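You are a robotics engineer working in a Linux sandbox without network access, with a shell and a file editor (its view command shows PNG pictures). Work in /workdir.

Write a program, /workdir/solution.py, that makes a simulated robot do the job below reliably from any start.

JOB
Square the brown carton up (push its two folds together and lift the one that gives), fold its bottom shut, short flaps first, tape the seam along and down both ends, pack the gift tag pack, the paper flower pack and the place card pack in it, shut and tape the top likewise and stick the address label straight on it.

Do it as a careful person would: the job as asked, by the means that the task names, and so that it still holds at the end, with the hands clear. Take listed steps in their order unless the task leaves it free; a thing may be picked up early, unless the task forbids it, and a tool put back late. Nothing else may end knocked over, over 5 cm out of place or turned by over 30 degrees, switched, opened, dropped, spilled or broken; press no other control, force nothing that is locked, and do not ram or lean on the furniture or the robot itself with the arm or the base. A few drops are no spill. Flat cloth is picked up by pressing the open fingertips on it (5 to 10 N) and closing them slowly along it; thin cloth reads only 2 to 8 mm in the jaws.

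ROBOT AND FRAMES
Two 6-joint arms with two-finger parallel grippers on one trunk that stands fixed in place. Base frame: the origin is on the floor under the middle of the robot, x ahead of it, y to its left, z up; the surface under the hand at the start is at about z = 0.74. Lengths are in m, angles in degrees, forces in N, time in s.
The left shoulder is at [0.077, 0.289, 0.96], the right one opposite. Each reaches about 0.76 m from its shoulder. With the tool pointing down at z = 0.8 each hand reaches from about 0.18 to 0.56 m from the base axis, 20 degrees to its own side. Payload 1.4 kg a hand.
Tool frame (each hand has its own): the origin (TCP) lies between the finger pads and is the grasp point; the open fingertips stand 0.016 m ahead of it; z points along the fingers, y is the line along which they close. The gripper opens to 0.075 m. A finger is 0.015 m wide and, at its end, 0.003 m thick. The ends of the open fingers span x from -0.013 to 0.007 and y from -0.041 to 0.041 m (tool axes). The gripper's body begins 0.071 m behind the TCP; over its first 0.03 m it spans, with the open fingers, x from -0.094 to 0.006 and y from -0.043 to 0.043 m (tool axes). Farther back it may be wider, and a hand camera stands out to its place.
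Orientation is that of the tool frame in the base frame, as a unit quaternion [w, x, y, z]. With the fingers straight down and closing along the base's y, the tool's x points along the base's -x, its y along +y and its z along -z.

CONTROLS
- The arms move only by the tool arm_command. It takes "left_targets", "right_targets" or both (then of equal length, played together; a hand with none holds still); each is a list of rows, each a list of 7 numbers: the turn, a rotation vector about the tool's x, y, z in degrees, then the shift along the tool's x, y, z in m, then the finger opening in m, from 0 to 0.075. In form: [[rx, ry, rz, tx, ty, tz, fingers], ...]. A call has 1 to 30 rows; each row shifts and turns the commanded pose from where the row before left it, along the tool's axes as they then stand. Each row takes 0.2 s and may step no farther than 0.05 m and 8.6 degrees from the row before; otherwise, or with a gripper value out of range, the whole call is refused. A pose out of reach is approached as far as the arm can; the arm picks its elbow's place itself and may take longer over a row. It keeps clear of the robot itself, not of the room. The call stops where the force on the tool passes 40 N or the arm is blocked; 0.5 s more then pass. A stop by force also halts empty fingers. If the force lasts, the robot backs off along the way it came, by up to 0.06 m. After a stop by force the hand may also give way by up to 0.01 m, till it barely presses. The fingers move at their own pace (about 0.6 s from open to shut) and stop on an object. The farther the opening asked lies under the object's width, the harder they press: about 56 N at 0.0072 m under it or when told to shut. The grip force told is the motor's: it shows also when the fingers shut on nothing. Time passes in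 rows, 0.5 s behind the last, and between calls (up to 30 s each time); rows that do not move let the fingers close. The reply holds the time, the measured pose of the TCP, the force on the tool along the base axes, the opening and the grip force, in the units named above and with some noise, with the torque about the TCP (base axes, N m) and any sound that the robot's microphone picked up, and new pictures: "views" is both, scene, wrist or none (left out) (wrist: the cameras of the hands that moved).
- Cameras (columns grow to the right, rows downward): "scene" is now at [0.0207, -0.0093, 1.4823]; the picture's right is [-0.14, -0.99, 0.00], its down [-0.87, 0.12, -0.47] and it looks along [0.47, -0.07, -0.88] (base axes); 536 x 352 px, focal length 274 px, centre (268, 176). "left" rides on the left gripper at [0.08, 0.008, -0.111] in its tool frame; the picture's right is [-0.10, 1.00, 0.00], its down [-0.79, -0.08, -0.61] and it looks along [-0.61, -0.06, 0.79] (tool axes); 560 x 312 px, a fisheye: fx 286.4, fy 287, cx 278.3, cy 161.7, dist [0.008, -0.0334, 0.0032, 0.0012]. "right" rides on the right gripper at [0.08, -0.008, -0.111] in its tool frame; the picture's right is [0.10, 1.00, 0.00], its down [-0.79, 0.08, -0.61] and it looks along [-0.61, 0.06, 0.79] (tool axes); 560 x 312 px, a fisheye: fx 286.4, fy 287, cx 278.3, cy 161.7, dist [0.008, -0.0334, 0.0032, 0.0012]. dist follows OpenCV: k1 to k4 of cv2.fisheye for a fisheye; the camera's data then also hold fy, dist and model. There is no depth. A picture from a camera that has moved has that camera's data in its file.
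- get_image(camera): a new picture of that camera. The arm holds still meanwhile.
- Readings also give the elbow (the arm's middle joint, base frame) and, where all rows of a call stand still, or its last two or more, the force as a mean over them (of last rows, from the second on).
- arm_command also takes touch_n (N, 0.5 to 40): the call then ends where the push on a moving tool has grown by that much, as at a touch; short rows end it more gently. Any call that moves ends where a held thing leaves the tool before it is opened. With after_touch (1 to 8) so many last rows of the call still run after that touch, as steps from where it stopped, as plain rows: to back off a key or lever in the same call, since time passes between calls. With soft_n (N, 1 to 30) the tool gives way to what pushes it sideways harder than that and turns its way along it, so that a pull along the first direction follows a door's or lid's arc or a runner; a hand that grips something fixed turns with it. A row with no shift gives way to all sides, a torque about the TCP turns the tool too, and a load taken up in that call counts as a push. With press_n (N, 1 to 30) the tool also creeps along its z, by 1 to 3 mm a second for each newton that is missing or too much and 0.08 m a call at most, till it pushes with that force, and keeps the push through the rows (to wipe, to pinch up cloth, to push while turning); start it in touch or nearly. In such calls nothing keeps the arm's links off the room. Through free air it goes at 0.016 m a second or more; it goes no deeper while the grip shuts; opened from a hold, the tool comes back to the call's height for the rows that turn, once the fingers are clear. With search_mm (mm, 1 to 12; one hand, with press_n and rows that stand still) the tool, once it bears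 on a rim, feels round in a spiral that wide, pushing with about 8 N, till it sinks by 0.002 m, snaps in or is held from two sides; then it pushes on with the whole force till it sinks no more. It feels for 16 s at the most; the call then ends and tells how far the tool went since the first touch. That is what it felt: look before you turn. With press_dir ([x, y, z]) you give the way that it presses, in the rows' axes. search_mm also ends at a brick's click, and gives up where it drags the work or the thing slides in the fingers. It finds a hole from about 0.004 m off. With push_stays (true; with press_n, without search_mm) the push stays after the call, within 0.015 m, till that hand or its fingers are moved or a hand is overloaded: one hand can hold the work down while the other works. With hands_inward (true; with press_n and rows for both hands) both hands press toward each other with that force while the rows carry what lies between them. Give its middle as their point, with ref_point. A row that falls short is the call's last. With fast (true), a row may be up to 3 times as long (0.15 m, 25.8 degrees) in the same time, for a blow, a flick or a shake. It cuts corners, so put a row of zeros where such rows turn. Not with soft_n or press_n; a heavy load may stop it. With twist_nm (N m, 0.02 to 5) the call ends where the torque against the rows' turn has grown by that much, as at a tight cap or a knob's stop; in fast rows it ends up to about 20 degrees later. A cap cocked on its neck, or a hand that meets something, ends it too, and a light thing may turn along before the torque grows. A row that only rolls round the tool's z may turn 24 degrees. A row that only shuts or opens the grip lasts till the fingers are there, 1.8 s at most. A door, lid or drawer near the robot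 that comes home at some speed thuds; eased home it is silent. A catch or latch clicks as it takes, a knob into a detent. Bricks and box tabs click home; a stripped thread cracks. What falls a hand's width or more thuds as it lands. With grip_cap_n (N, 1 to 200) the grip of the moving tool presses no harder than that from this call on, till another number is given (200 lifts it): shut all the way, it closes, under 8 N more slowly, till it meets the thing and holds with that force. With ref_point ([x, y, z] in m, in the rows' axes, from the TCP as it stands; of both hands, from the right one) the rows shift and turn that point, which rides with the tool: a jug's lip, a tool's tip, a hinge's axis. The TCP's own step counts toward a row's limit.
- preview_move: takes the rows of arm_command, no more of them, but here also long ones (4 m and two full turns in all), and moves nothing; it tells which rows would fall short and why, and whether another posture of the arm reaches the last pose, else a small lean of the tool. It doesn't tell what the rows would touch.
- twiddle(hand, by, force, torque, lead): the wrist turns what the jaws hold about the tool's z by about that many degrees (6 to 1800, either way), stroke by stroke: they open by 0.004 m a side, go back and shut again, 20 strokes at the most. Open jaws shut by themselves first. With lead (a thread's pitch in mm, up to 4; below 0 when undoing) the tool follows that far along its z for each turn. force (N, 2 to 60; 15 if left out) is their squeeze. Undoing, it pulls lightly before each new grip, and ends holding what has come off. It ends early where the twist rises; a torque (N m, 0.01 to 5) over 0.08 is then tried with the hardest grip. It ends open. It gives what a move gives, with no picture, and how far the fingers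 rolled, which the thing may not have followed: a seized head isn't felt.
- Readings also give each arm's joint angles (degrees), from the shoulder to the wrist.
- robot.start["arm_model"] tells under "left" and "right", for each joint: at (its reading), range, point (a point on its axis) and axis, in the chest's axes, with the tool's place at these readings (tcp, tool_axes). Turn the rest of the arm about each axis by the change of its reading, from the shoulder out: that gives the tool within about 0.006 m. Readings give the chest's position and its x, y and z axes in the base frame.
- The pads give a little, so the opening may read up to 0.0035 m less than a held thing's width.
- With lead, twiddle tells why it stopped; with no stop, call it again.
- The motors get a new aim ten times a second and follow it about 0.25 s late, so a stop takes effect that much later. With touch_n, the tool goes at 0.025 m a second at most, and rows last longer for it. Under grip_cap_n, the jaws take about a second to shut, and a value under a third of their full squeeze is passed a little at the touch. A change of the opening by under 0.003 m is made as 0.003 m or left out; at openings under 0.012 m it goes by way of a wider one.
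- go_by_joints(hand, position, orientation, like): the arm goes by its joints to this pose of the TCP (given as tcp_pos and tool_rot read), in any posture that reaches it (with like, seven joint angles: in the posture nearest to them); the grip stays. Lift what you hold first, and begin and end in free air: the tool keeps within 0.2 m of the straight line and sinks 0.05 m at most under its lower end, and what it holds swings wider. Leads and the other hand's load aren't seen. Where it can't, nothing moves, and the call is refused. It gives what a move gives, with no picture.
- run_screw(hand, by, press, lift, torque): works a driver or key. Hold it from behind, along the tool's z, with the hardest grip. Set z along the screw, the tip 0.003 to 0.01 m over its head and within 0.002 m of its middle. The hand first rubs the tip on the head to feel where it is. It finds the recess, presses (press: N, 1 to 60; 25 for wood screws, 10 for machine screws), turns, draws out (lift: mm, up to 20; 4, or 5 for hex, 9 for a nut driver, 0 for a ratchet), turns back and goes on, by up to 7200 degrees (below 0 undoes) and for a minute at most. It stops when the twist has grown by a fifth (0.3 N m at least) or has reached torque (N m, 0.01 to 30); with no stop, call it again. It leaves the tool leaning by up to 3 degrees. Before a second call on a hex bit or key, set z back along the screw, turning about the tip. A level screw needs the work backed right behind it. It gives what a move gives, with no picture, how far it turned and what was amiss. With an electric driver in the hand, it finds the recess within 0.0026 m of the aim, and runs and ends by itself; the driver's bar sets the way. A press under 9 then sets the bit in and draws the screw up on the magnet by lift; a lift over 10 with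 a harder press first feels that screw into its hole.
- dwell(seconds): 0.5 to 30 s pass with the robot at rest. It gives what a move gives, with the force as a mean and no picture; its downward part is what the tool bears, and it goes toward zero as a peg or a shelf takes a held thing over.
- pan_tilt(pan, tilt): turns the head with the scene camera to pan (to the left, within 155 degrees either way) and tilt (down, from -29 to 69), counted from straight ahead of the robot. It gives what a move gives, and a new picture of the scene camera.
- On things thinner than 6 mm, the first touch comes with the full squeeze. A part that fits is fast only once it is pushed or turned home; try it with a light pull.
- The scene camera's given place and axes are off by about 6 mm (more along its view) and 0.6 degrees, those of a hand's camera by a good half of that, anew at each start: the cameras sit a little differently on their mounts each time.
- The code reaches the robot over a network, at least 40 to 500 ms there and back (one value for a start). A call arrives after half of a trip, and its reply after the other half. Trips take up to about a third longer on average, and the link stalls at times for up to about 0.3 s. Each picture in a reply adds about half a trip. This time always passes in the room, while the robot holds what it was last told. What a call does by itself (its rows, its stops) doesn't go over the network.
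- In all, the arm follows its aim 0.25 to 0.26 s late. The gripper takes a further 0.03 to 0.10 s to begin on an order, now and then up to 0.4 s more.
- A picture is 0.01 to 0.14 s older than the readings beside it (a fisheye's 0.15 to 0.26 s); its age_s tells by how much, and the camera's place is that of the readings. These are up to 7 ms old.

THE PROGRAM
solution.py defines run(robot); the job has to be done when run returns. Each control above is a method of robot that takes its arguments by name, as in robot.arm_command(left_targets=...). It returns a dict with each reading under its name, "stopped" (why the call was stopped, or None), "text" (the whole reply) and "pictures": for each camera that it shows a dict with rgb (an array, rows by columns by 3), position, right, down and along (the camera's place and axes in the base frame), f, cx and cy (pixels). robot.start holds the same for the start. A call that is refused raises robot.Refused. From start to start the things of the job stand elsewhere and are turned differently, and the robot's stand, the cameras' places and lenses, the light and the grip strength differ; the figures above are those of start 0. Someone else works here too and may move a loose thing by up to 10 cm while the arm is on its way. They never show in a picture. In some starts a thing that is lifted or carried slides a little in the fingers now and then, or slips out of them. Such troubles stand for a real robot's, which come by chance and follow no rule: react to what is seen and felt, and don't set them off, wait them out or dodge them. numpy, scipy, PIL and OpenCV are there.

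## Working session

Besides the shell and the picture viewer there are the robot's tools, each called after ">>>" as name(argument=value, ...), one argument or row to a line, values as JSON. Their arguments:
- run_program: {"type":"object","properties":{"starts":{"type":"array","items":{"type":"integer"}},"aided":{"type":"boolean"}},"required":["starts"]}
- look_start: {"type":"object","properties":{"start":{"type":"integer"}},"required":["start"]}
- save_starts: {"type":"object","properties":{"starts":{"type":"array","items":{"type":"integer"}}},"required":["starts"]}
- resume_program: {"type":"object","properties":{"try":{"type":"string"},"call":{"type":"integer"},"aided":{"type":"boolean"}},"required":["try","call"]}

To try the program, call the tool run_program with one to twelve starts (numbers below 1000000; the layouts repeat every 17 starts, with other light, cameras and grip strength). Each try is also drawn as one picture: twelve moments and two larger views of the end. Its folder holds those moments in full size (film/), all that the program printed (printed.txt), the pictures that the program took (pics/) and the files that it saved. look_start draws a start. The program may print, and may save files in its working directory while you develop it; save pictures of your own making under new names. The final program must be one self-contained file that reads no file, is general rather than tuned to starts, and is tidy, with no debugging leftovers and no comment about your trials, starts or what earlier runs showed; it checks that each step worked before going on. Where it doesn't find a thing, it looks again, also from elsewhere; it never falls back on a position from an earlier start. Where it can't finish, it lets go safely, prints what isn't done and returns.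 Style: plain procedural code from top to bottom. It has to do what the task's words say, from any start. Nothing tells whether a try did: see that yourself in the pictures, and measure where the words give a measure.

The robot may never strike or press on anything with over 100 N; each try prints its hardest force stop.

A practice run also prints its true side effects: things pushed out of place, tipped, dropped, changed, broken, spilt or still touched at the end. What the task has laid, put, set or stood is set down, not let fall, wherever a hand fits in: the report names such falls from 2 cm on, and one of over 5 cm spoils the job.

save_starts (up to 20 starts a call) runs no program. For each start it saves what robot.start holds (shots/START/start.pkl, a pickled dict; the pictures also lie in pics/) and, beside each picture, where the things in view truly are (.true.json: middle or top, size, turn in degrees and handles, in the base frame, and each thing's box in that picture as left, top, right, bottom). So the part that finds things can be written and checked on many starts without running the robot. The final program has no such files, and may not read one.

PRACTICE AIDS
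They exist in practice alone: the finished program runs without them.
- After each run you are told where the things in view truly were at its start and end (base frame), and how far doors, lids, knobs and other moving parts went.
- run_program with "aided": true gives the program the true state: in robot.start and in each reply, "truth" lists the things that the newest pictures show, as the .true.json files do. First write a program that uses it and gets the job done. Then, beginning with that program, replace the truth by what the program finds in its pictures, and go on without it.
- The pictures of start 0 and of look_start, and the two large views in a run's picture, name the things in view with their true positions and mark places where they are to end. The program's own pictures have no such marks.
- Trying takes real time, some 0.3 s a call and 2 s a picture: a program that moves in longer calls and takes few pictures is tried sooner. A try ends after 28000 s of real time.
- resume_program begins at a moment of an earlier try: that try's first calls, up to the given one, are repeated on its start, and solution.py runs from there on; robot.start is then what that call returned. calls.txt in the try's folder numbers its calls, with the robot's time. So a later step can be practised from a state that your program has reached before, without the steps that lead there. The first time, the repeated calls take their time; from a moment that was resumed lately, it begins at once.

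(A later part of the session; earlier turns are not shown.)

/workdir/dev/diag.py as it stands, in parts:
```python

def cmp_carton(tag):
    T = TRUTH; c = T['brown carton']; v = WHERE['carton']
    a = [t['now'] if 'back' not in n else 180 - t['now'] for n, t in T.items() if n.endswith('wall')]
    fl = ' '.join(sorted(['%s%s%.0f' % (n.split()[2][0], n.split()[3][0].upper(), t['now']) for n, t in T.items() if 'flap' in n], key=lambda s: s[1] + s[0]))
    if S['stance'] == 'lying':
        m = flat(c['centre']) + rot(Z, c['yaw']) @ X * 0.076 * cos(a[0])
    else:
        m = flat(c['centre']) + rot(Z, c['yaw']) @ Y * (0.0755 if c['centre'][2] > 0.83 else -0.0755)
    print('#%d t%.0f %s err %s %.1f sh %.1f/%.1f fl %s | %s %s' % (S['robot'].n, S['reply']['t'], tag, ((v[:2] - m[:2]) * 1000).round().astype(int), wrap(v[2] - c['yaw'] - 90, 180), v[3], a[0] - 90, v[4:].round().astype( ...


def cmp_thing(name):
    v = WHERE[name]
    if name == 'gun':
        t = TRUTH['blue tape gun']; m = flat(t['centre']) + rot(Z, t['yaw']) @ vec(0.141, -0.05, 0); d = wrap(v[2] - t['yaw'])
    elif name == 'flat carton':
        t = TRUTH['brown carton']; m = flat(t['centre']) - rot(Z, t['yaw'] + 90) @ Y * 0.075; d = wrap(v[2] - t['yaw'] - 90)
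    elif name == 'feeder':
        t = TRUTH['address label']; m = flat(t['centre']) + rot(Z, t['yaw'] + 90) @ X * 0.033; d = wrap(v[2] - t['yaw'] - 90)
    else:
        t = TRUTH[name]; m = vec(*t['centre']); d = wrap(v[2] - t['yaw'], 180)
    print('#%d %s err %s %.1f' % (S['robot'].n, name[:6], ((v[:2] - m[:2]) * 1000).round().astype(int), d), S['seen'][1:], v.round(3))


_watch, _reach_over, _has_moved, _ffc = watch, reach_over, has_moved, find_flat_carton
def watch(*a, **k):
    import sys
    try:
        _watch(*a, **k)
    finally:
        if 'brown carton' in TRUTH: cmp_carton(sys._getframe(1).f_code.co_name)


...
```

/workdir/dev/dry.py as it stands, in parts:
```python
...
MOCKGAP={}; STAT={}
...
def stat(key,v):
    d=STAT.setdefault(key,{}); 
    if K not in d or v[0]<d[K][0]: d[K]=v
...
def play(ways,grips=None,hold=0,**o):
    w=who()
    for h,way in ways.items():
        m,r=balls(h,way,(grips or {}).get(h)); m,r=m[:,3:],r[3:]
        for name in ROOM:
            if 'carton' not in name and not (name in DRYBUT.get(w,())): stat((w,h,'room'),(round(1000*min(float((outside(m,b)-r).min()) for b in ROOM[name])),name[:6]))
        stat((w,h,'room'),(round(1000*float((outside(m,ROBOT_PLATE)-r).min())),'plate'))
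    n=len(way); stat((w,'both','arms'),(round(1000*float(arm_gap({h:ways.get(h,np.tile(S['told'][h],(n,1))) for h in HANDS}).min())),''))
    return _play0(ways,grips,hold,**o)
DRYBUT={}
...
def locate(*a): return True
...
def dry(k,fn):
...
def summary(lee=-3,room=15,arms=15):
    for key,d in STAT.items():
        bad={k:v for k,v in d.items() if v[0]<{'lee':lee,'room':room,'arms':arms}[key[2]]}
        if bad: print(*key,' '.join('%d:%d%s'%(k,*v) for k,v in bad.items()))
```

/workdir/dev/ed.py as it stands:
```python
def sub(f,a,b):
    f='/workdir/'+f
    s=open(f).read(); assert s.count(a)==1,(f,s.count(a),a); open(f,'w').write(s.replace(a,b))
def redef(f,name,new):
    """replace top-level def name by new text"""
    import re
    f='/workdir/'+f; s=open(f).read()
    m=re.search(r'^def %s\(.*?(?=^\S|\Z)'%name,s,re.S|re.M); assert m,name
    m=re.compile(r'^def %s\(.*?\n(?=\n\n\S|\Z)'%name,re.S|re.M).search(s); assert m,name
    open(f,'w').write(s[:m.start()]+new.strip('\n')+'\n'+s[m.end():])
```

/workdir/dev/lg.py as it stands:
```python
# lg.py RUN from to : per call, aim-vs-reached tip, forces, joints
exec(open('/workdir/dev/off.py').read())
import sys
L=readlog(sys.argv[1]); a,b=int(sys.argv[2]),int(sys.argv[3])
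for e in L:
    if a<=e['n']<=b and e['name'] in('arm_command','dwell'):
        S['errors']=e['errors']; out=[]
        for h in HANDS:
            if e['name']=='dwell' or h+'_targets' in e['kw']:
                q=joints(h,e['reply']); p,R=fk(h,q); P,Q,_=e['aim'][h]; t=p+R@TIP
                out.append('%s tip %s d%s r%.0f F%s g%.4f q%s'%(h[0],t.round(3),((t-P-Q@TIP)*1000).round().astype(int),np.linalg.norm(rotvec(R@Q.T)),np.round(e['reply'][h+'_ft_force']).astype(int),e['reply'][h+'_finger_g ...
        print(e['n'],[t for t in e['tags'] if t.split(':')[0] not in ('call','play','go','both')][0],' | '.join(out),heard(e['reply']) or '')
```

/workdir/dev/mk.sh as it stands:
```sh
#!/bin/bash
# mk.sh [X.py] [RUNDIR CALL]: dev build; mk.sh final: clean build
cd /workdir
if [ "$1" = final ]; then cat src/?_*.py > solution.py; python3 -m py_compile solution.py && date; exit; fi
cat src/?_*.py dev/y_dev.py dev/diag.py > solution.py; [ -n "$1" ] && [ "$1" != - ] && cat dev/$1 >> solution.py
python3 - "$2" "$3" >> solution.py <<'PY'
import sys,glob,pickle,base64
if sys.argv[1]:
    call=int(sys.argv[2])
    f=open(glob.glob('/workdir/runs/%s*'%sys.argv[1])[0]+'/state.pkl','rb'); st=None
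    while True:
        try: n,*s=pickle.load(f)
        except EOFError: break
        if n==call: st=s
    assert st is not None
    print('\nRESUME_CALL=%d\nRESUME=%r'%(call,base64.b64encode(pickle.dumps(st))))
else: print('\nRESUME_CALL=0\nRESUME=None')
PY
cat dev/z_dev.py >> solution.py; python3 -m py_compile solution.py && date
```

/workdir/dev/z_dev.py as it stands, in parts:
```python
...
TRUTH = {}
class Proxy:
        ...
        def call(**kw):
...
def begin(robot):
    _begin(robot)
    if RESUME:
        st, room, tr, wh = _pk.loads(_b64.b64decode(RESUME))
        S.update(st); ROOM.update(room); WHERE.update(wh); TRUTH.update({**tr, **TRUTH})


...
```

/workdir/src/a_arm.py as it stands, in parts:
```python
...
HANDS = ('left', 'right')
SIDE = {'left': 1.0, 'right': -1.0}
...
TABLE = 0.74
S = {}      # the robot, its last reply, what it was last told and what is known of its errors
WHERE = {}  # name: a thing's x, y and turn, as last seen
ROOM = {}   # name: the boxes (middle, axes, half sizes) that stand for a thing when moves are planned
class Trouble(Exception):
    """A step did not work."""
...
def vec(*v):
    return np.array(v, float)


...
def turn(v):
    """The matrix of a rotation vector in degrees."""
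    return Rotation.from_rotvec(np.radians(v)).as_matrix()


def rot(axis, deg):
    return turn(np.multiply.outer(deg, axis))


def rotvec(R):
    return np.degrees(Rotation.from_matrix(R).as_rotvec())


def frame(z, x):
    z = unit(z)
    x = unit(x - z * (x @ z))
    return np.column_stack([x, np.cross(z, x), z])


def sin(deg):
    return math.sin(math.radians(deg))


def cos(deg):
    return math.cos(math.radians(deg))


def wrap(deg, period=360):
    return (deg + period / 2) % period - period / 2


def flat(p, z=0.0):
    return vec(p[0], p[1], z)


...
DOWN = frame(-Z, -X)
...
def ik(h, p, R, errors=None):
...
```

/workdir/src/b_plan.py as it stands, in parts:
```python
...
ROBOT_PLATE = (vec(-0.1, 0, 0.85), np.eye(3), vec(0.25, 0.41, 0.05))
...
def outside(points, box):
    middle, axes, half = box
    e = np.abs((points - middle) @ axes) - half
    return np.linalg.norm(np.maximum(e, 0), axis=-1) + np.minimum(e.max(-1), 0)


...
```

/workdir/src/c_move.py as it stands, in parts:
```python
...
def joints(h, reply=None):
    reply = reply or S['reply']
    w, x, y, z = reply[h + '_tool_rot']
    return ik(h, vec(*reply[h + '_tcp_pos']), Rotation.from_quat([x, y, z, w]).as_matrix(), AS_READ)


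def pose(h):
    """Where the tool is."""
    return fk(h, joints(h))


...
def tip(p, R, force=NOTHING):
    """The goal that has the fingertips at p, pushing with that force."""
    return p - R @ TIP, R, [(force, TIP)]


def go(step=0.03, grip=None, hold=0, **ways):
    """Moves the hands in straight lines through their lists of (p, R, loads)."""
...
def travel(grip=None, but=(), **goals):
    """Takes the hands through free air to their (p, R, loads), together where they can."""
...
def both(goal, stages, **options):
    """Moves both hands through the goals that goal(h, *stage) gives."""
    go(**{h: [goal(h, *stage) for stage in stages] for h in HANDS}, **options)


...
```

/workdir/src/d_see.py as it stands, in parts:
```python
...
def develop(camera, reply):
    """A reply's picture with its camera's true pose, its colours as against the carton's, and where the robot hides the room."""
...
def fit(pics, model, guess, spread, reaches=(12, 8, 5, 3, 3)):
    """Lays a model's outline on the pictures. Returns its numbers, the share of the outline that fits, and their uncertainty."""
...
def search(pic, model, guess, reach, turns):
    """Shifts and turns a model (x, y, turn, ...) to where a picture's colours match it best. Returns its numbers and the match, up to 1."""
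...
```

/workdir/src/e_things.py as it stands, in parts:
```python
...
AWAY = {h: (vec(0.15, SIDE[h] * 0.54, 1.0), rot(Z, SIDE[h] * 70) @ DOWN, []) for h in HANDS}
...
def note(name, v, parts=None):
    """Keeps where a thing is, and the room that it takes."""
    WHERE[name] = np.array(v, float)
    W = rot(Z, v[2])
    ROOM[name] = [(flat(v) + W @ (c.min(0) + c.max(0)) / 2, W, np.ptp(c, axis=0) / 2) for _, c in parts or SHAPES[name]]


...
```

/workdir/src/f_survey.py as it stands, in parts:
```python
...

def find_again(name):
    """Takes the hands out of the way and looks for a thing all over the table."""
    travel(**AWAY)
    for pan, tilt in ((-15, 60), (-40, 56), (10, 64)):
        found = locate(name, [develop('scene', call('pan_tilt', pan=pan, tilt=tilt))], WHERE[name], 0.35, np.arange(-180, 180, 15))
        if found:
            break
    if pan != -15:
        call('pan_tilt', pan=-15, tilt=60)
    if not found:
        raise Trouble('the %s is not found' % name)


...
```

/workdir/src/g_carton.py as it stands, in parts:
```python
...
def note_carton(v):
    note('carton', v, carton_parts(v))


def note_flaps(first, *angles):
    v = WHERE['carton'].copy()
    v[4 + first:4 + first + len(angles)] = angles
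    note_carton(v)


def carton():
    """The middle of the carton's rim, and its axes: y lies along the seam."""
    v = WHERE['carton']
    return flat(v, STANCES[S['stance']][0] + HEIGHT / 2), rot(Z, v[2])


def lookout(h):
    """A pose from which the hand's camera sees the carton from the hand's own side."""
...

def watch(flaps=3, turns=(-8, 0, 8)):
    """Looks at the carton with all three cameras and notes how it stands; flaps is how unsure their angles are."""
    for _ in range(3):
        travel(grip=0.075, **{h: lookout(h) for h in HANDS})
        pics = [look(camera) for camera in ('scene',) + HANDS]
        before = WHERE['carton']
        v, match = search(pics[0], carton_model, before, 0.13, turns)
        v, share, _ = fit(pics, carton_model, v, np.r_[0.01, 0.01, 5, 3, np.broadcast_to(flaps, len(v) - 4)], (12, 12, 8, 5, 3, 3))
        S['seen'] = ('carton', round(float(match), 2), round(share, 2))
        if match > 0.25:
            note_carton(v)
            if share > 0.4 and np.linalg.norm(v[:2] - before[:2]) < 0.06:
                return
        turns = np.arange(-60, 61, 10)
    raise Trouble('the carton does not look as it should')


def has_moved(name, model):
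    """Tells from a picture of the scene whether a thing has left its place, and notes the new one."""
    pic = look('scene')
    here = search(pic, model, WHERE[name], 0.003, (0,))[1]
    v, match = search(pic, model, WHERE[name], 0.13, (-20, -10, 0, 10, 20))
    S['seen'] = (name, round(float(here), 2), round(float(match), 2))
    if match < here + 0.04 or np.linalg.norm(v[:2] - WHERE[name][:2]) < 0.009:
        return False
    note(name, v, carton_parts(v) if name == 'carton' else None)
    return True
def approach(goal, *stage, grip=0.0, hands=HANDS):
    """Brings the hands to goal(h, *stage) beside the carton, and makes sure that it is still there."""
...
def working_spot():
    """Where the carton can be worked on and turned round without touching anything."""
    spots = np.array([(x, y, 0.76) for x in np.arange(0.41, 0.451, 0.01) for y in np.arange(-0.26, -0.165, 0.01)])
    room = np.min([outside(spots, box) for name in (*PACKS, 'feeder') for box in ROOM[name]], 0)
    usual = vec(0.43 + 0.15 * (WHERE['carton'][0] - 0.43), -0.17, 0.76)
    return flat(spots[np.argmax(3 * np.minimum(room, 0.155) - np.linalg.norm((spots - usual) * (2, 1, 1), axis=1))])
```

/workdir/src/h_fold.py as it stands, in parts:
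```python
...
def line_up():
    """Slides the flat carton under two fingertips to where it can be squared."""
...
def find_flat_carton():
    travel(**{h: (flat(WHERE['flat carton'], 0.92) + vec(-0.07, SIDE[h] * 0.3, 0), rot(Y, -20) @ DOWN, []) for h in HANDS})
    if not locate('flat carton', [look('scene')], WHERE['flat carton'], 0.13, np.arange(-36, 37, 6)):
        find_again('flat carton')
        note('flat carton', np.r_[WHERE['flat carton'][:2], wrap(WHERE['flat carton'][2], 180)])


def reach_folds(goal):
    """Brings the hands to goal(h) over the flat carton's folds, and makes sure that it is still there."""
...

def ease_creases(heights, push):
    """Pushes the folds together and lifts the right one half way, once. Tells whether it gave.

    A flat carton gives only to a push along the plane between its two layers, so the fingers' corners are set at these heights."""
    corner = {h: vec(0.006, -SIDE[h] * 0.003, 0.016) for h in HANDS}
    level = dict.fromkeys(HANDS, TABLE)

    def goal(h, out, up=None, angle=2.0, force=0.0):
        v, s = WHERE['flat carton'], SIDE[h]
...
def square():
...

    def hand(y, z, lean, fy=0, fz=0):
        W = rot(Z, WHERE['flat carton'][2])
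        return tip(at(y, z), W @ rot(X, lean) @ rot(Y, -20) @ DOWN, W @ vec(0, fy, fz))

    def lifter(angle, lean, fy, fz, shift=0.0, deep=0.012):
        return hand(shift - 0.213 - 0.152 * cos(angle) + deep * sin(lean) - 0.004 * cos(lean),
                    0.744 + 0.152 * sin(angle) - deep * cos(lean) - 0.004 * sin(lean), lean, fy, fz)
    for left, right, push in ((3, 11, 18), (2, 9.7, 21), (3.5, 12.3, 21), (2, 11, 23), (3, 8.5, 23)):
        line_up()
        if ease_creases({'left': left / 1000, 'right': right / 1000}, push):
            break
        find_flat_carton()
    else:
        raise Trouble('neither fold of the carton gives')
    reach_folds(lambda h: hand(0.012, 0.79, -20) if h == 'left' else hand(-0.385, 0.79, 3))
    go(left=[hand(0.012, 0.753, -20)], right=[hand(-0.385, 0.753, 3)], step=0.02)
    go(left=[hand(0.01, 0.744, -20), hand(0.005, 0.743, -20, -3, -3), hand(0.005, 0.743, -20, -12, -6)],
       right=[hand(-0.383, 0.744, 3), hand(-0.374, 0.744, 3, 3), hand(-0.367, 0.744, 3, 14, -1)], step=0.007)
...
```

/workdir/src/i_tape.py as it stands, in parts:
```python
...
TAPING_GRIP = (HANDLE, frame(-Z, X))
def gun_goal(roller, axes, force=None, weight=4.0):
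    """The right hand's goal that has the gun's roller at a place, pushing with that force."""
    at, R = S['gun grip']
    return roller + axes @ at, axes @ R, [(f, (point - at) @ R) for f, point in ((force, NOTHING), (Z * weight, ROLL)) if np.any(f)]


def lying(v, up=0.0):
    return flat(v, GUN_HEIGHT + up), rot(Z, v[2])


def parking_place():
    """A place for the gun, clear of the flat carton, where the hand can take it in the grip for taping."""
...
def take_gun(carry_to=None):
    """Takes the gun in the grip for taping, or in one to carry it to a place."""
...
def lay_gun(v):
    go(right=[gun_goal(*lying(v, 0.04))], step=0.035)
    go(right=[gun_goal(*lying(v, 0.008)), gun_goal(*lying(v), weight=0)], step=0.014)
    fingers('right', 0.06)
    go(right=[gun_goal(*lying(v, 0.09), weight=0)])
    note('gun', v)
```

View /workdir/pics/a.png

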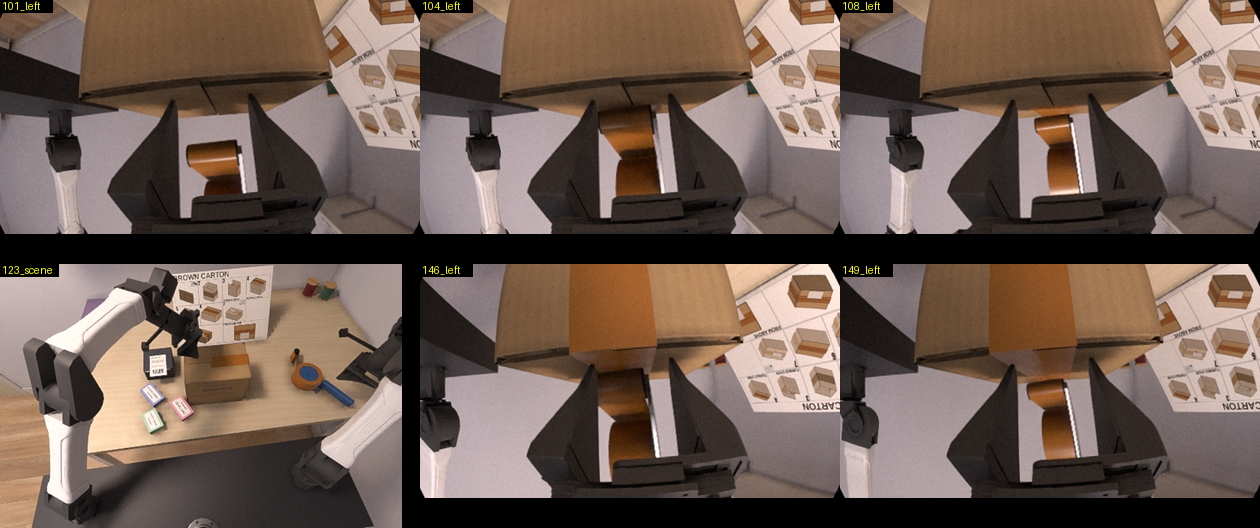

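View /workdir/runs/047_start0/film.png

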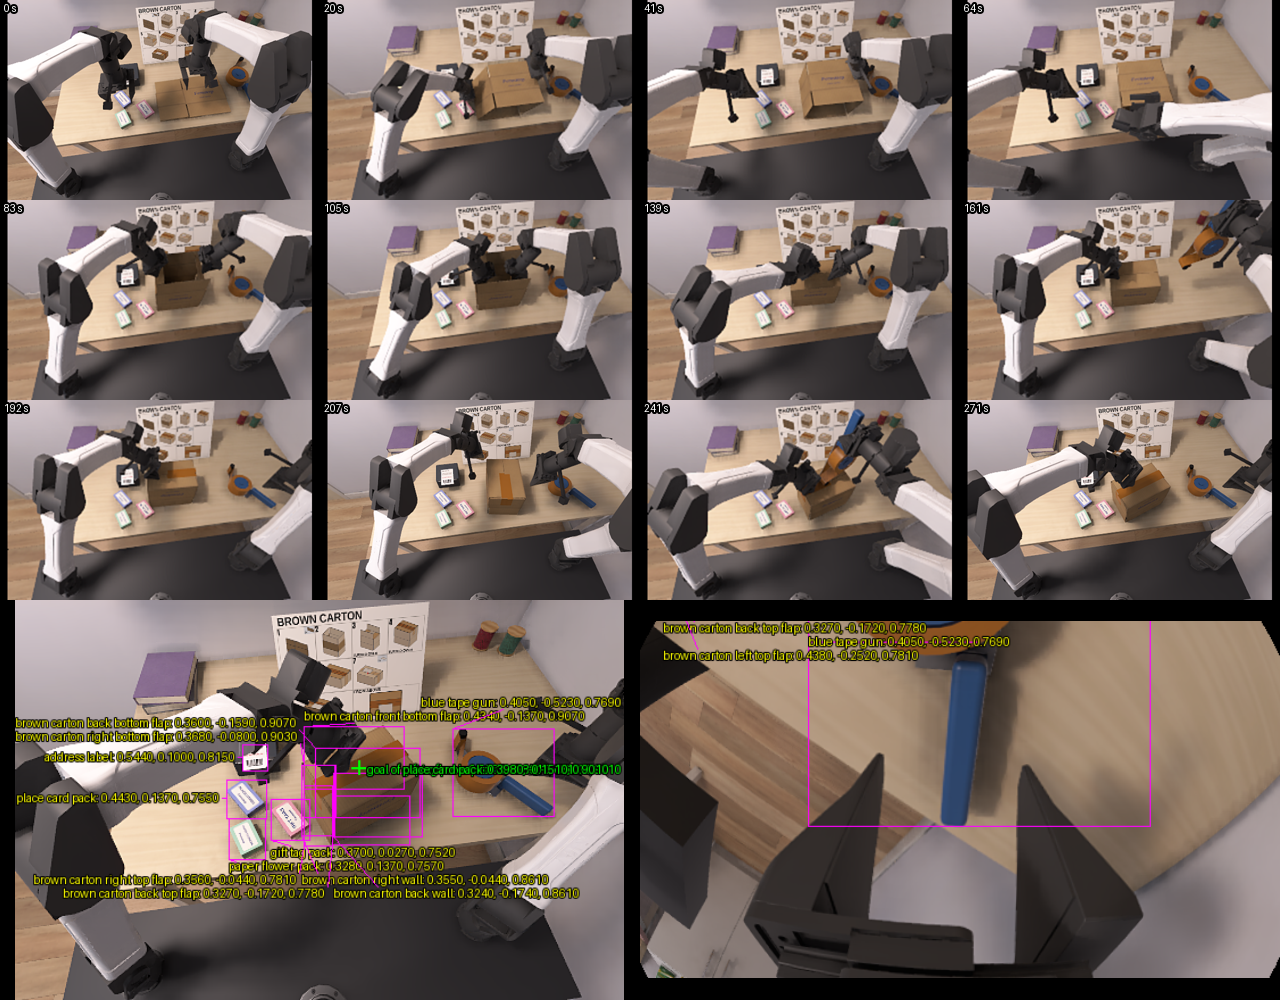

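```bash
cd /workdir
python3 - <<'E'
exec(open('dev/ed.py').read())
redef('src/h_fold.py','ease_creases','''
def ease_creases(height, push):
    """Pushes the folds together and lifts the right one half way, once. Tells whether it gave.

    A flat carton gives only to a push along the plane between its layers. So the left fingers' corner rests on the table,
    and the right fingers' corner is set at this height above it."""
    corner = {h: vec(0.006, -SIDE[h] * 0.003, 0.016) for h in HANDS}
    level = dict.fromkeys(HANDS, TABLE)

    def goal(h, out, up=None, angle=2.0, force=0.0):
        v, s = WHERE['flat carton'], SIDE[h]
        W = rot(Z, v[2])
        R = W @ rot(X, -s * 22) @ rot(Y, -20) @ DOWN
        if h == 'left':
            y, z = 0.185 + max(out, 0.006), 0.002 if up is None else up
        else:
            y, z = -0.035 - 0.15 * cos(angle) - out, 0.15 * (sin(angle) - sin(2)) + (height if up is None else up)
        at = flat(v, level[h] + z) + W @ Y * (y - s * 0.0003 * force)
        return at - R @ corner[h], R, [(W @ vec(0, -s * force, -0.12 * force * (s > 0)), corner[h])]

    def place(h):
        return pose(h)[0] + pose(h)[1] @ corner[h]

    def span():
        return np.linalg.norm(place('left') - place('right'))
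    reach_folds(lambda h: goal(h, 0.014, 0.045))
    both(goal, [(0.014, 0.014)], step=0.016)
    both(goal, [(0.014, -0.005)], step=0.0065)
    table = {h: place(h)[2] + 0.28 * (place(h)[2] - TABLE + 0.005) - 0.0022 for h in HANDS}
    level.update(table)
    both(goal, [(0.014, 0.012), (0.007, 0.012), (0.007,)], step=0.007)
    level['right'] += table['right'] + height - place('right')[2]
    both(goal, [(-0.008,), (-0.008, None, 2, 5)], step=0.005)
    gave = False
    if span() > 0.353:
        both(goal, [(-0.006, None, *w) for w in ((2, push), (8, push), (14, push - 2), (22, 12), (32, 8), (46, 5))], step=0.01)
        gave = 0.33 < span() < 0.355
        if gave:
            call('dwell', seconds=3)
        both(goal, [(-0.006, None, angle, 4) for angle in (32, 18, 6)], step=0.016)
    both(goal, [(0.016, 0.013), (0.016, 0.05)], step=0.016)
    return gave
''')
sub('src/h_fold.py',"""    for left, right, push in ((3, 11, 18), (2, 9.7, 21), (3.5, 12.3, 21), (2, 11, 23), (3, 8.5, 23)):
        line_up()
        if ease_creases({'left': left / 1000, 'right': right / 1000}, push):""","""    for height, push in ((0.0105, 19), (0.009, 22), (0.012, 22), (0.0105, 24), (0.0075, 24)):
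        line_up()
        if ease_creases(height, push):""")
redef('src/g_carton.py','watch','''
def watch(flaps=3, turns=(-8, 0, 8)):
    """Looks at the carton with all three cameras and notes how it stands; flaps is how unsure their angles are."""
    for _ in range(3):
        travel(grip=0.075, **{h: lookout(h) for h in HANDS})
        pics = [look(camera) for camera in ('scene',) + HANDS]
        before, fits = WHERE['carton'], []
        spread = np.r_[0.01, 0.01, 5, 2, np.broadcast_to(flaps, len(before) - 4)]
        for pic, reach in zip([None] + pics, (0, 0.13, 0.04, 0.04)):
            guess = before if pic is None else search(pic, carton_model, before, reach, turns)[0]
            fits.append(fit(pics, carton_model, guess, spread, (12, 12, 8, 5, 3, 3)))
            v, share, _ = max(fits, key=lambda f: f[1])
            if share > (0.55 if pic is None else 0.45):
                break
        S['seen'] = ('carton', len(fits), round(float(share), 2))
        if share > 0.36:
            note_carton(v)
            if np.linalg.norm(v[:2] - before[:2]) < 0.06:
                return pics
        else:
            travel(**AWAY)
            v, match = search(look('scene'), carton_model, before, 0.16, np.arange(-90, 90, 10))
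            if match > 0.25:
                note_carton(v)
    raise Trouble('the carton does not look as it should')
''')
redef('src/f_survey.py','find_again','''
def find_again(name, hands=HANDS):
    """Takes the hands out of the way and looks for a thing all over the table."""
    travel(**{h: AWAY[h] for h in hands})
    for pan, tilt in ((-15, 60), (-40, 56), (10, 64)):
        found = locate(name, [develop('scene', call('pan_tilt', pan=pan, tilt=tilt))], WHERE[name], 0.35, np.arange(-180, 180, 15))
        if found:
            break
    if pan != -15:
        call('pan_tilt', pan=-15, tilt=60)
    if not found:
        raise Trouble('the %s is not found' % name)
''')
sub('src/f_survey.py',"            find_again(name)\n","            find_again(name, [h])\n")
sub('dev/diag.py',"        _watch(*a, **k)","        return _watch(*a, **k)")
sub('dev/diag.py',"S['seen'][1:]), v[:3].round(3))","S['seen'][1:]), v[:3].round(3)) if VERBOSE else print('#%d t%.0f %s err %s %.1f sh %.1f %s' % (S['robot'].n, S['reply']['t'], tag, ((v[:2] - m[:2]) * 1000).round().astype(int), wrap(v[2] - c['yaw'] - 90, 180), a[0] - 90, S['seen'][1:]), v[:3].round(3))")
sub('dev/diag.py',"def cmp_carton(tag):","VERBOSE = False\n\n\ndef cmp_carton(tag):")
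sub('dev/diag.py',"""S['seen'][1:], v.round(3))""","""np.round(S['seen'][1:], 2), v.round(3))""")
E
cat >> src/i_tape.py <<'E'


def holding_seam(up, down=0.0, back=0.0):
    """The left hand's goal with a fingertip on each long flap, near the seam's left end."""
    rim, W = carton()
    return tip(rim + W @ Y * 0.07 + Z * up, W @ rot(X, -48) @ rot(Z, -90) @ DOWN, -Z * down - W @ Y * back)


def roller():
    """Where the gun's roller is, and the gun's axes."""
    (p, R), (at, G) = pose('right'), S['gun grip']
    return p - R @ G.T @ at, R @ G.T


def swing_gun(to, axes):
    start, first = roller()
    v = rotvec(first.T @ axes)
    go(right=[gun_goal(start + (to - start) * t, first @ turn(v * t)) for t in np.linspace(0.1, 1, 10)], step=0.04)


def tape_half():
    """Holds the long flaps shut and tapes the seam from beyond its middle to the right end and down that wall."""
    approach(lambda h: holding_seam(0.08), grip=0.052, hands=['left'])
    go(left=[holding_seam(*w) for w in ((0.04, 2), (0.02, 8), (0.003, 13))], step=0.012)
    rim, W = carton()
    axes, drift = frame(-W @ X, W @ vec(0, 0.105, -1)), np.zeros(3)
    top, end = 0.0155, -0.126

    def roll(*stages, step=0.01, back=0.0, steer=True):
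        go(right=[gun_goal(rim + W @ (vec(0, y, z) + drift), axes, W @ vec(0, *force)) for y, z, force in stages],
           left=[holding_seam(0.003, 13, back)], step=step)
        at = (roller()[0] - rim) @ W
        drift[0] -= at[0] * steer
        S['seen'] = (stages[-1][:2], at)
        trace()
        return at

    def correct(error):
        at, G = S['gun grip']
        S['gun grip'] = (at - error @ W.T @ axes, G)
    take_gun()
    parked = WHERE['gun']
    swing_gun(rim + W @ vec(0, -0.22, 0.055), axes)
    roll((-0.02, 0.05, (0, 0)), step=0.03)
    look('left')
    for _ in range(3):
        z = roll((0, top - 0.016, (0, 0)), steer=False)[2]
        correct(Z * (top - z))
        if z > top - 0.01:
            break
    roll((0, top, (0, -7)), (0.03, top, (0, -7)))
    look('left')
    roll((-0.04, top, (-1.5, -7)))
    high = roll((-0.105, top, (-1.5, -7)))[2]
    look('left')
    for y in (-0.125, -0.135, -0.147, -0.16):
        if roll((y, top, (0, -7)))[2] < high - 0.012:
            break
    roll((-0.143, -0.022, (0, 0)), step=0.02)
    roll((end, -0.022, (6, 0)), back=6)
    roll((end, -0.06, (6, -1)), back=6, steer=False)
    roll((end, -0.01, (6, 1)), (end, 0.022, (6, 1)), back=6, steer=False)
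    roll((-0.122, 0.048, (0, 0)), (-0.23, 0.055, (0, 0)), step=0.03)
    swing_gun(*lying(parked, 0.045))
    S['gun grip'] = TAPING_GRIP
    lay_gun(parked)
    go(left=[holding_seam(0.02, 0), holding_seam(0.07)], step=0.02)
    note_flaps(0, 90, 90)


def trace():
    pass


# ---------------------------------------------------------------- turning the carton

def aimed(azimuth, tilt):
    return rot(Z, azimuth) @ rot(Y, -tilt) @ rot(Z, -azimuth) @ DOWN


def finger_stands_out(R, way, depth):
    """How far the shut fingers reach from their tips in a level direction, within that height above the tips."""
    ends = np.array([(x, y, 0) for x in (-0.009, 0.006) for y in (-0.003, 0.003)])
    roots = np.array([(x, y, -0.087) for x in (-0.095, 0.006) for y in (-0.026, 0.026)])
    points = np.vstack([ends + (roots - ends) * t for t in np.linspace(0, 1, 30)]) @ R.T
    return (points[points[:, 2] <= depth] @ way).max()


def push_round(contact, normal, wanted):
    """Turns the carton to the wanted heading with two fingertips on opposite walls, and brings it to the working spot."""
    def goal(h, t, out=0.0, up=0.0):
        (rim, _), s = carton(), SIDE[h]
        W = rot(Z, WHERE['carton'][2] + wrap(wanted - WHERE['carton'][2], 360) * t)
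        outward = W @ normal * s
        facing = np.degrees(np.arctan2(-outward[1], -outward[0]))
        R = aimed(np.clip(facing, -70, -30), 50) if h == 'left' else aimed(np.clip(facing % 360, 55, 95), 36)
        at = rim + flat(S['spot'] - rim) * t + W @ contact * s + Z * (up - 0.02)
        return tip(at + outward * (finger_stands_out(R, -outward, 0.022) + out), R)
    approach(goal, 0, 0.016, 0.05)
    both(goal, [(0, 0.016), (0,)], step=0.015)
    both(goal, [(t,) for t in np.linspace(0.1, 1, 10)], step=0.018)
    both(goal, [(1, 0.018), (1, 0.022, 0.065)], step=0.02)
    note_carton(np.r_[S['spot'][:2], wanted, WHERE['carton'][3:]])
    return watch(flaps=2, turns=(-16, -8, 0, 8, 16))


def rename_ends():
    """Counts the carton's ends the other way round."""
    v = WHERE['carton'].copy()
    v[2] = wrap(v[2] + 180)
    v[4:] = v[4:].reshape(-1, 2)[:, ::-1].ravel()
    note_carton(v)


def straighten():
    """Turns the carton till its seam runs from left to right."""
    for _ in range(4):
        heading = WHERE['carton'][2]
        if abs(heading) < 7:
            return
        if abs(heading) > 40:
            push_round(vec(math.copysign(0.052, heading), 0.114, 0), Y, 0)
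        else:
            push_round(vec(-0.079, math.copysign(0.082, heading), 0) * math.copysign(1, heading), -X * math.copysign(1, heading), 0)
    raise Trouble('the carton does not turn')


def half_turn():
    for _ in range(3):
        push_round(vec(-0.079, 0.082, 0), -X, -102)
        if WHERE['carton'][2] < -85:
            rename_ends()
            return straighten()
    raise Trouble('the carton does not turn')


def turn_over():
    """Lifts the carton by its two lower short flaps, close to their creases, so that it swings over onto its bottom."""
    def goal(h, t, z, swung, out=0.0, force=0.0):
        v, s = WHERE['carton'], SIDE[h]
        W = rot(Z, v[2] * (1 - t))
        middle = flat(v) - rot(Z, v[2]) @ X * 0.012
        middle += (S['spot'] + X * 0.012 - middle) * t
        R = W @ rot(Y, swung - 20) @ rot(X, np.interp(swung, (0, 75, 130), (-60, -85, -105))) @ rot(Z, -90) @ DOWN if h == 'left' else aimed(60, 45)
        return tip(middle + Z * z + W @ Y * s * (0.112 + out), R, force * (0.1 * Z - s * W @ Y))
    approach(goal, 0, 0.93, 0, 0.04)
    both(goal, [(0, 0.805, 0, 0.025)], step=0.025)
    both(goal, [(0, 0.805, 0, 0, 1), (0, 0.805, 0, 0, 8)], step=0.01)
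    both(goal, [(*w, 0, 8) for w in ((0.3, 0.845, 25), (0.6, 0.858, 55), (0.8, 0.87, 90), (0.9, 0.892, 125))], step=0.011)
    both(goal, [(1, 0.834, 130, 0, 8)], step=0.008)
    both(goal, [(1, 0.842, 130), (1, 0.842, 130, 0.025), (1, 0.95, 100, 0.04)], step=0.015)
    S['stance'] = 'upright'
    note_carton(np.r_[S['spot'][:2], 0, -WHERE['carton'][3], 0, 0, 3, 3])
    watch(flaps=5)
E
cat > dev/r4.py <<'E'


def trace():
    st, at = S['seen']
    print('%d' % S['robot'].n, np.round(np.array(st) * 1000).astype(int), (at * 1000).round().astype(int), np.round(S['reply']['right_ft_force']).astype(int), *S['sounds'])
    S['sounds'].clear()


_look = look
def look(c):
    pic = _look(c)
    if c == 'left' and 'gun' not in ROOM and 'blue tape gun' in TRUTH:
        o, G = roller(); t = TRUTH['blue tape gun']
        print('  gun est-true', ((o + G @ vec(-0.141, 0.05, 0) - t['centre']) * 1000).round().astype(int), t['yaw'], t['tilt'])
    return pic


def run(robot):
    begin(robot)
    S['told'] = {h: joints(h) for h in HANDS}
    S['aim'] = {h: (*pose(h), []) for h in HANDS}
    watch()
    tape_half()
    watch()
    half_turn()
    tape_half()
    watch()
    turn_over()
E
cat > /tmp/d1.py <<'E'
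exec(open('/workdir/dev/dry.py').read())
MOCKGAP['right']=0.022
def job():
    park=parking_place(); note('gun',park)
    v=WHERE['flat carton']; del ROOM['flat carton']; S['stance']='lying'; note_carton(np.r_[v[:2],np.zeros(10)])
    S['spot']=working_spot(); 
    for st,n in (('on its flaps',12),('upright',8)):
        S['stance']=st; note_carton(np.r_[S['spot'][:2],0,0,52,52,90,90,0,0,0,0][:n])
        tape_half(); half_turn()
        if n==12: turn_over()
DRYBUT.update(take_gun=('gun',),reach_over=('gun',),lay_gun=('gun',))
for k in (0,3,9,10,15): print(k,dry(k,job),end='; ')
print(); summary()
E
python3 /tmp/d1.py
```

```text
0 210; 3 210; 9 211; 10 211; 15 210; 
push_round left lee 10:-5J3-
push_round right lee 0:-14J4+ 3:-12J4+ 9:-16J3- 10:-22J3- 15:-11J4+
push_round left room 0:-25plate 3:-35plate 9:-15plate 10:-5plate 15:-45plate
push_round right room 0:14beyond 3:-28beyond 15:-27beyond
turn_over left room 0:-12feeder 3:-22feeder 9:-3paper  10:1place  15:-7feeder
```

```bash
cd /workdir; python3 - <<'E'
exec(open('dev/ed.py').read())
sub('dev/dry.py',"""stat((w,h,'room'),(round(1000*min(float((outside(m,b)-r).min()) for b in ROOM[name])),name[:6]))""","""d=np.min([outside(m,b)-r for b in ROOM[name]],0).min(0); stat((w,h,'room'),(round(1000*float(d.min())),name[:4]+str(d.argmin()+3)))""")
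sub('dev/dry.py',"""stat((w,h,'room'),(round(1000*float((outside(m,ROBOT_PLATE)-r).min())),'plate'))""","""d=(outside(m,ROBOT_PLATE)-r).min(0); stat((w,h,'room'),(round(1000*float(d.min())),'plate%d'%(d.argmin()+3)))""")
E
sed -i 's/for k in (0,3,9,10,15)/for k in (0,3,10,15)/' /tmp/d1.py; python3 /tmp/d1.py; echo "balls: 0-5 upper, 6-12 fore,13 elbow,14 foreend,15-16 wrist,17-25 body,26-28 motor,29-31 camera,32+ fingers"
```

```text
0 210; 3 210; 10 211; 15 210; 
push_round left lee 10:-5J3-
push_round right lee 0:-14J4+ 3:-12J4+ 10:-22J3- 15:-11J4+
push_round left room 0:-25plate31 3:-35plate31 10:-5plate31 15:-45plate31
push_round right room 0:14beyo16 3:-28beyo16 15:-27beyo16
turn_over left room 0:-12feed19 3:-22feed19 10:1plac31 15:-7feed31
balls: 0-5 upper, 6-12 fore,13 elbow,14 foreend,15-16 wrist,17-25 body,26-28 motor,29-31 camera,32+ fingers
```

```bash
cd /workdir; python3 - <<'E'
exec(open('dev/ed.py').read())
sub('src/i_tape.py',"""        facing = np.degrees(np.arctan2(-outward[1], -outward[0]))
        R = aimed(np.clip(facing, -70, -30), 50) if h == 'left' else aimed(np.clip(facing % 360, 55, 95), 36)
""","""        R = aimed(-62, 48) if h == 'left' else aimed(65, 40)
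""")
sub('src/i_tape.py',"""def aimed(azimuth, tilt):
    return rot(Z, azimuth) @ rot(Y, -tilt) @ rot(Z, -azimuth) @ DOWN
""","""def aimed(azimuth, tilt, roll=0):
    \"\"\"The tool's axes when it leans from straight down toward a heading; unrolled, its camera is underneath.\"\"\"
    return rot(Z, azimuth) @ rot(Y, -tilt) @ rot(Z, roll) @ DOWN
""")
sub('src/i_tape.py',"""        R = W @ rot(Y, swung - 20) @ rot(X, np.interp(swung, (0, 75, 130), (-60, -85, -105))) @ rot(Z, -90) @ DOWN if h == 'left' else aimed(60, 45)
""","""        R = aimed(-80, 55, 15 + 0.9 * swung) if h == 'left' else aimed(60, 45, -60)
""")
E
python3 /tmp/d1.py; python3 - <<'E'
exec(open('/workdir/dev/off.py').read())
for s in (0,60,130):
    a=rot(Y, s - 20) @ rot(X, np.interp(s, (0, 75, 130), (-60, -85, -105))) @ rot(Z, -90) @ DOWN; b=aimed(-80,55,15+0.9*s)
    print(s,a[:,0].round(2),b[:,0].round(2),ik('left',vec(0.42,-0.06,0.84),b).round())
E
```

```text
0 207; 3 207; 10 208; 15 207; 
push_round left lee 10:-4J3-
push_round left room 3:10feed31
turn_over left room 0:11feed37 3:4feed19
0 [ 0.3   0.5  -0.81] [-0.35  0.5  -0.79] [ 35.  36. 104.  -6.  55. -15.]
60 [-0.63  0.17 -0.75] [-0.96  0.04 -0.29] [ 31.  41. 101.  -5.  52.  36.]
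130 [-0.91 -0.26  0.33] [-0.67 -0.51  0.55] [ 29.  43. 109. -14.  51.  97.]
```

```bash
cd /workdir; dev/mk.sh r4.py 070_start3 125
```

```text
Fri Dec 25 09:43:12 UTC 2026
```

>>> resume_program(
  try="070_start3",
  call=125,
  aided=true,
)

```text
start 3: the program ran to its end; ended at 522 s after 125 calls; force stops 0; side effects: none; picture: runs/071_start3/film.png
truly, at the start (base frame, m): brown carton middle [0.323, -0.203, 0.742], turned -59.0 degrees; gift tag pack middle [0.259, 0.058, 0.752], turned -83.0 degrees; brown carton inside top [0.289, -0.223, 0.818], turned -59.0 degrees; paper flower pack middle [0.283, 0.206, 0.757], turned 104.0 degrees; place card pack middle [0.387, 0.127, 0.755], turned -81.0 degrees; address label middle [0.498, 0.131, 0.815], turned -94.0 degrees; brown carton left wall middle [0.305, -0.173, 0.748], turned to 2.0 degrees (shut 90.0, open 0.0); brown carton left bottom flap middle [0.236, -0.213, 0.748], turned to 0.0 degrees (shut 90.0, open 0.0); brown carton front bottom flap middle [0.251, -0.246, 0.742], turned to 0.0 degrees (shut 90.0, open 0.0); brown carton left top flap middle [0.374, -0.132, 0.748], turned to 0.0 degrees (shut 90.0, open 0.0); brown carton back wall middle [0.399, -0.332, 0.751], turned to 178.0 degrees (shut 90.0, open 0.0); brown carton front top flap middle [0.395, -0.16, 0.742], turned to 0.0 degrees (shut 90.0, open 0.0); brown carton back bottom flap middle [0.327, -0.375, 0.751], turned to 0.0 degrees (shut 90.0, open 0.0); brown carton back top flap middle [0.471, -0.289, 0.751], turned to 0.0 degrees (shut 90.0, open 0.0); label feeder middle [0.531, 0.129, 0.777], turned -94.0 degrees; blue tape gun middle [0.49, -0.538, 0.769], turned 11.0 degrees
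truly, at the end (base frame, m): brown carton middle [0.532, -0.173, 0.742], turned 68.0 degrees; gift tag pack middle [0.259, 0.058, 0.752], turned -83.0 degrees; paper flower pack middle [0.283, 0.206, 0.757], turned 104.0 degrees; place card pack middle [0.387, 0.127, 0.755], turned -81.0 degrees; address label middle [0.498, 0.131, 0.815], turned -94.0 degrees; blue tape gun middle [0.417, -0.608, 0.769], turned 30.0 degrees; brown carton left top flap middle [0.417, -0.244, 0.819], turned to 1.2 degrees (shut 90.0, open 0.0)
truly, parts that move: brown carton left wall turns from 90 (shut) to 0 (open) degrees: 2 at the start, 2 to 135 on the way, 88.5 at the end; brown carton left bottom flap turns from 90 (shut) to 0 (open) degrees: 0 at the start, 0 to 150.8 on the way, 90 at the end; brown carton front bottom flap turns from 90 (shut) to 0 (open) degrees: 0 at the start, -23.1 to 90.4 on the way, 90.3 at the end; brown carton left top flap turns from 90 (shut) to 0 (open) degrees: 0 at the start, 0 to 5 on the way, 1.2 at the end; brown carton back wall turns from 90 (shut) to 0 (open) degrees: 178 at the start, 45 to 178 on the way, 91.5 at the end; brown carton front top flap turns from 90 (shut) to 0 (open) degrees: 0 at the start, -1.8 to 2.8 on the way, 1 at the end; brown carton back bottom flap turns from 90 (shut) to 0 (open) degrees: 0 at the start, -29.7 to 90.4 on the way, 90.3 at the end; brown carton back top flap turns from 90 (shut) to 0 (open) degrees: 0 at the start, -0.3 to 3.4 on the way, -0.3 at the end
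#129 t283 run err [2 0] -0.3 sh -1.5 (1, 0.57) [ 0.42  -0.163 -0.262]
#135 gun err [3 2] 0.4 [0.74 0.63] [ 0.563 -0.574 30.409]
140 [-20  50] [  1 -21  51] [-1  0 -2]
  gun est-true [ 1  0 -2] 89.0 90
142 [ 0 -1] [ 8  2 12] [2 0 0] rip
143 [30 16] [-2 24 13] [-1 -2  2] rip
  gun est-true [0 2 0] 87.0 90
145 [-40  16] [ -1 -44  13] [1 2 3] rip rip
146 [-105   16] [  -1 -109   13] [-1  1  2] rip
  gun est-true [ 0 -2  0] 90.0 90
148 [-125   16] [ -24 -128  -12] [-1  0 -4]
149 [-143  -22] [  27 -146  -19] [-1  0 -2] snap
150 [-126  -22] [   0 -116  -16] [ 2 -6 -4] rip
151 [-126  -60] [ -12 -108  -61] [-2 -2 -2]
152 [-126   22] [ -9 -89  31] [ 2 -1 -7]
153 [-230   55] [  -1 -234   57] [-2  2 -6] snap
#163 t351 run err [ 2 -3] -1.0 sh -1.5 (1, 0.61) [ 0.418 -0.147 -1.029]
#172 t366 push_round err [ 0 -1] -0.5 sh -1.5 (2, 0.51) [  0.415  -0.169 -97.455]
#181 t382 push_round err [-1  3] -0.0 sh -1.5 (2, 0.57) [ 0.435 -0.176 14.986]
#190 t396 push_round err [-1  3] -1.2 sh -1.5 (1, 0.55) [ 0.419 -0.18   2.835]
#196 gun err [2 1] -0.1 [0.76 0.64] [ 0.564 -0.579 29.933]
201 [-20  50] [  0 -20  53] [ 0  0 -2]
  gun est-true [0 0 0] 94.0 90
203 [ 0 -1] [ 9  2 14] [ 0 -1  0]
204 [30 16] [-3 26 13] [-1 -1  2] rip
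  gun est-true [ 0  3 -1] 97.0 90
206 [-40  16] [  0 -44  12] [0 2 3] rip
207 [-105   16] [  -1 -111   13] [ 0 -1  4] rip rip
  gun est-true [ 0 -2 -1] 99.0 89
209 [-125   16] [ -10 -130    1] [ 0  0 -2]
210 [-135   16] [ -14 -135  -12] [-2  2 -5]
211 [-143  -22] [  28 -146  -19] [-2  1 -4] snap
212 [-126  -22] [  -1 -117  -17] [ 3 -6 -3] rip
213 [-126  -60] [ -10 -106  -62] [ 2 -4 -3]
214 [-126   22] [-11 -88  28] [-2  1 -7]
215 [-230   55] [   0 -233   57] [-2  2 -5] snap
#225 t466 run err [-2  2] -1.2 sh -1.5 (1, 0.56) [ 0.419 -0.161  1.772]
#250 t522 turn_over err [-110   46] 2.0 sh -1.5 (4, 0.32) [  0.492  -0.155 -20.   ]
EXC Trouble('the carton does not look as it should') [('run', 1440), ('turn_over', 1357), ('watch', 1394), ('watch', 891)]
```

```bash
cd /workdir; python3 dev/lg.py 071_start3 226 233 | cut -c1-200 | sed 's/ g0.0000 q\[[-0-9 ]*\]//g'; python3 dev/v.py 071_start3 3 0.75 l1 l2 l3 r2 l4 s6 r7 l11 s13 >/dev/null
```

```text
226 travel:366 l tip [ 0.403 -0.011  0.931] d[ 54  47 -98] r24 F[0 0 0] | r tip [ 0.412 -0.314  0.931] d[ 62 -13 -97] r60 F[ 2 -2  0] 
228 turn_over:1350 l tip [ 0.402 -0.026  0.808] d[-2 -2  3] r0 F[1 0 2] | r tip [ 0.412 -0.298  0.807] d[1 0 2] r1 F[0 0 1] 
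229 turn_over:1351 l tip [ 0.406 -0.056  0.812] d[ 2 -7  7] r2 F[-2  7  0] | r tip [ 0.407 -0.269  0.809] d[-4  4  4] r1 F[ 0 -5 -3] 
230 turn_over:1352 l tip [ 0.427 -0.069  0.905] d[ -2 -11  13] r4 F[ 1 -1 -1] | r tip [ 0.422 -0.263  0.904] d[-8 18 12] r6 F[1 1 0] 
231 turn_over:1353 l tip [ 0.43  -0.07   0.849] d[ -2 -12  15] r4 F[1 1 2] | r tip [ 0.424 -0.263  0.848] d[-8 19 14] r6 F[1 0 0] 
232 turn_over:1354 l tip [ 0.432 -0.02   0.949] d[ 0 -2 -1] r1 F[-1  0 -1] | r tip [ 0.431 -0.323  0.95 ] d[-1 -1  0] r0 F[ 0  0 -1] 
233 travel:366 l tip [ 0.35  -0.051  0.955] d[-82 -33   5] r92 F[ 3 -3  0] g0.0751 q[18 91 39] | r tip [ 0.351 -0.292  0.956] d[-81  30   6] r60 F[ 2 -1  1] g0.0745 q[ -6 114  59] 
```

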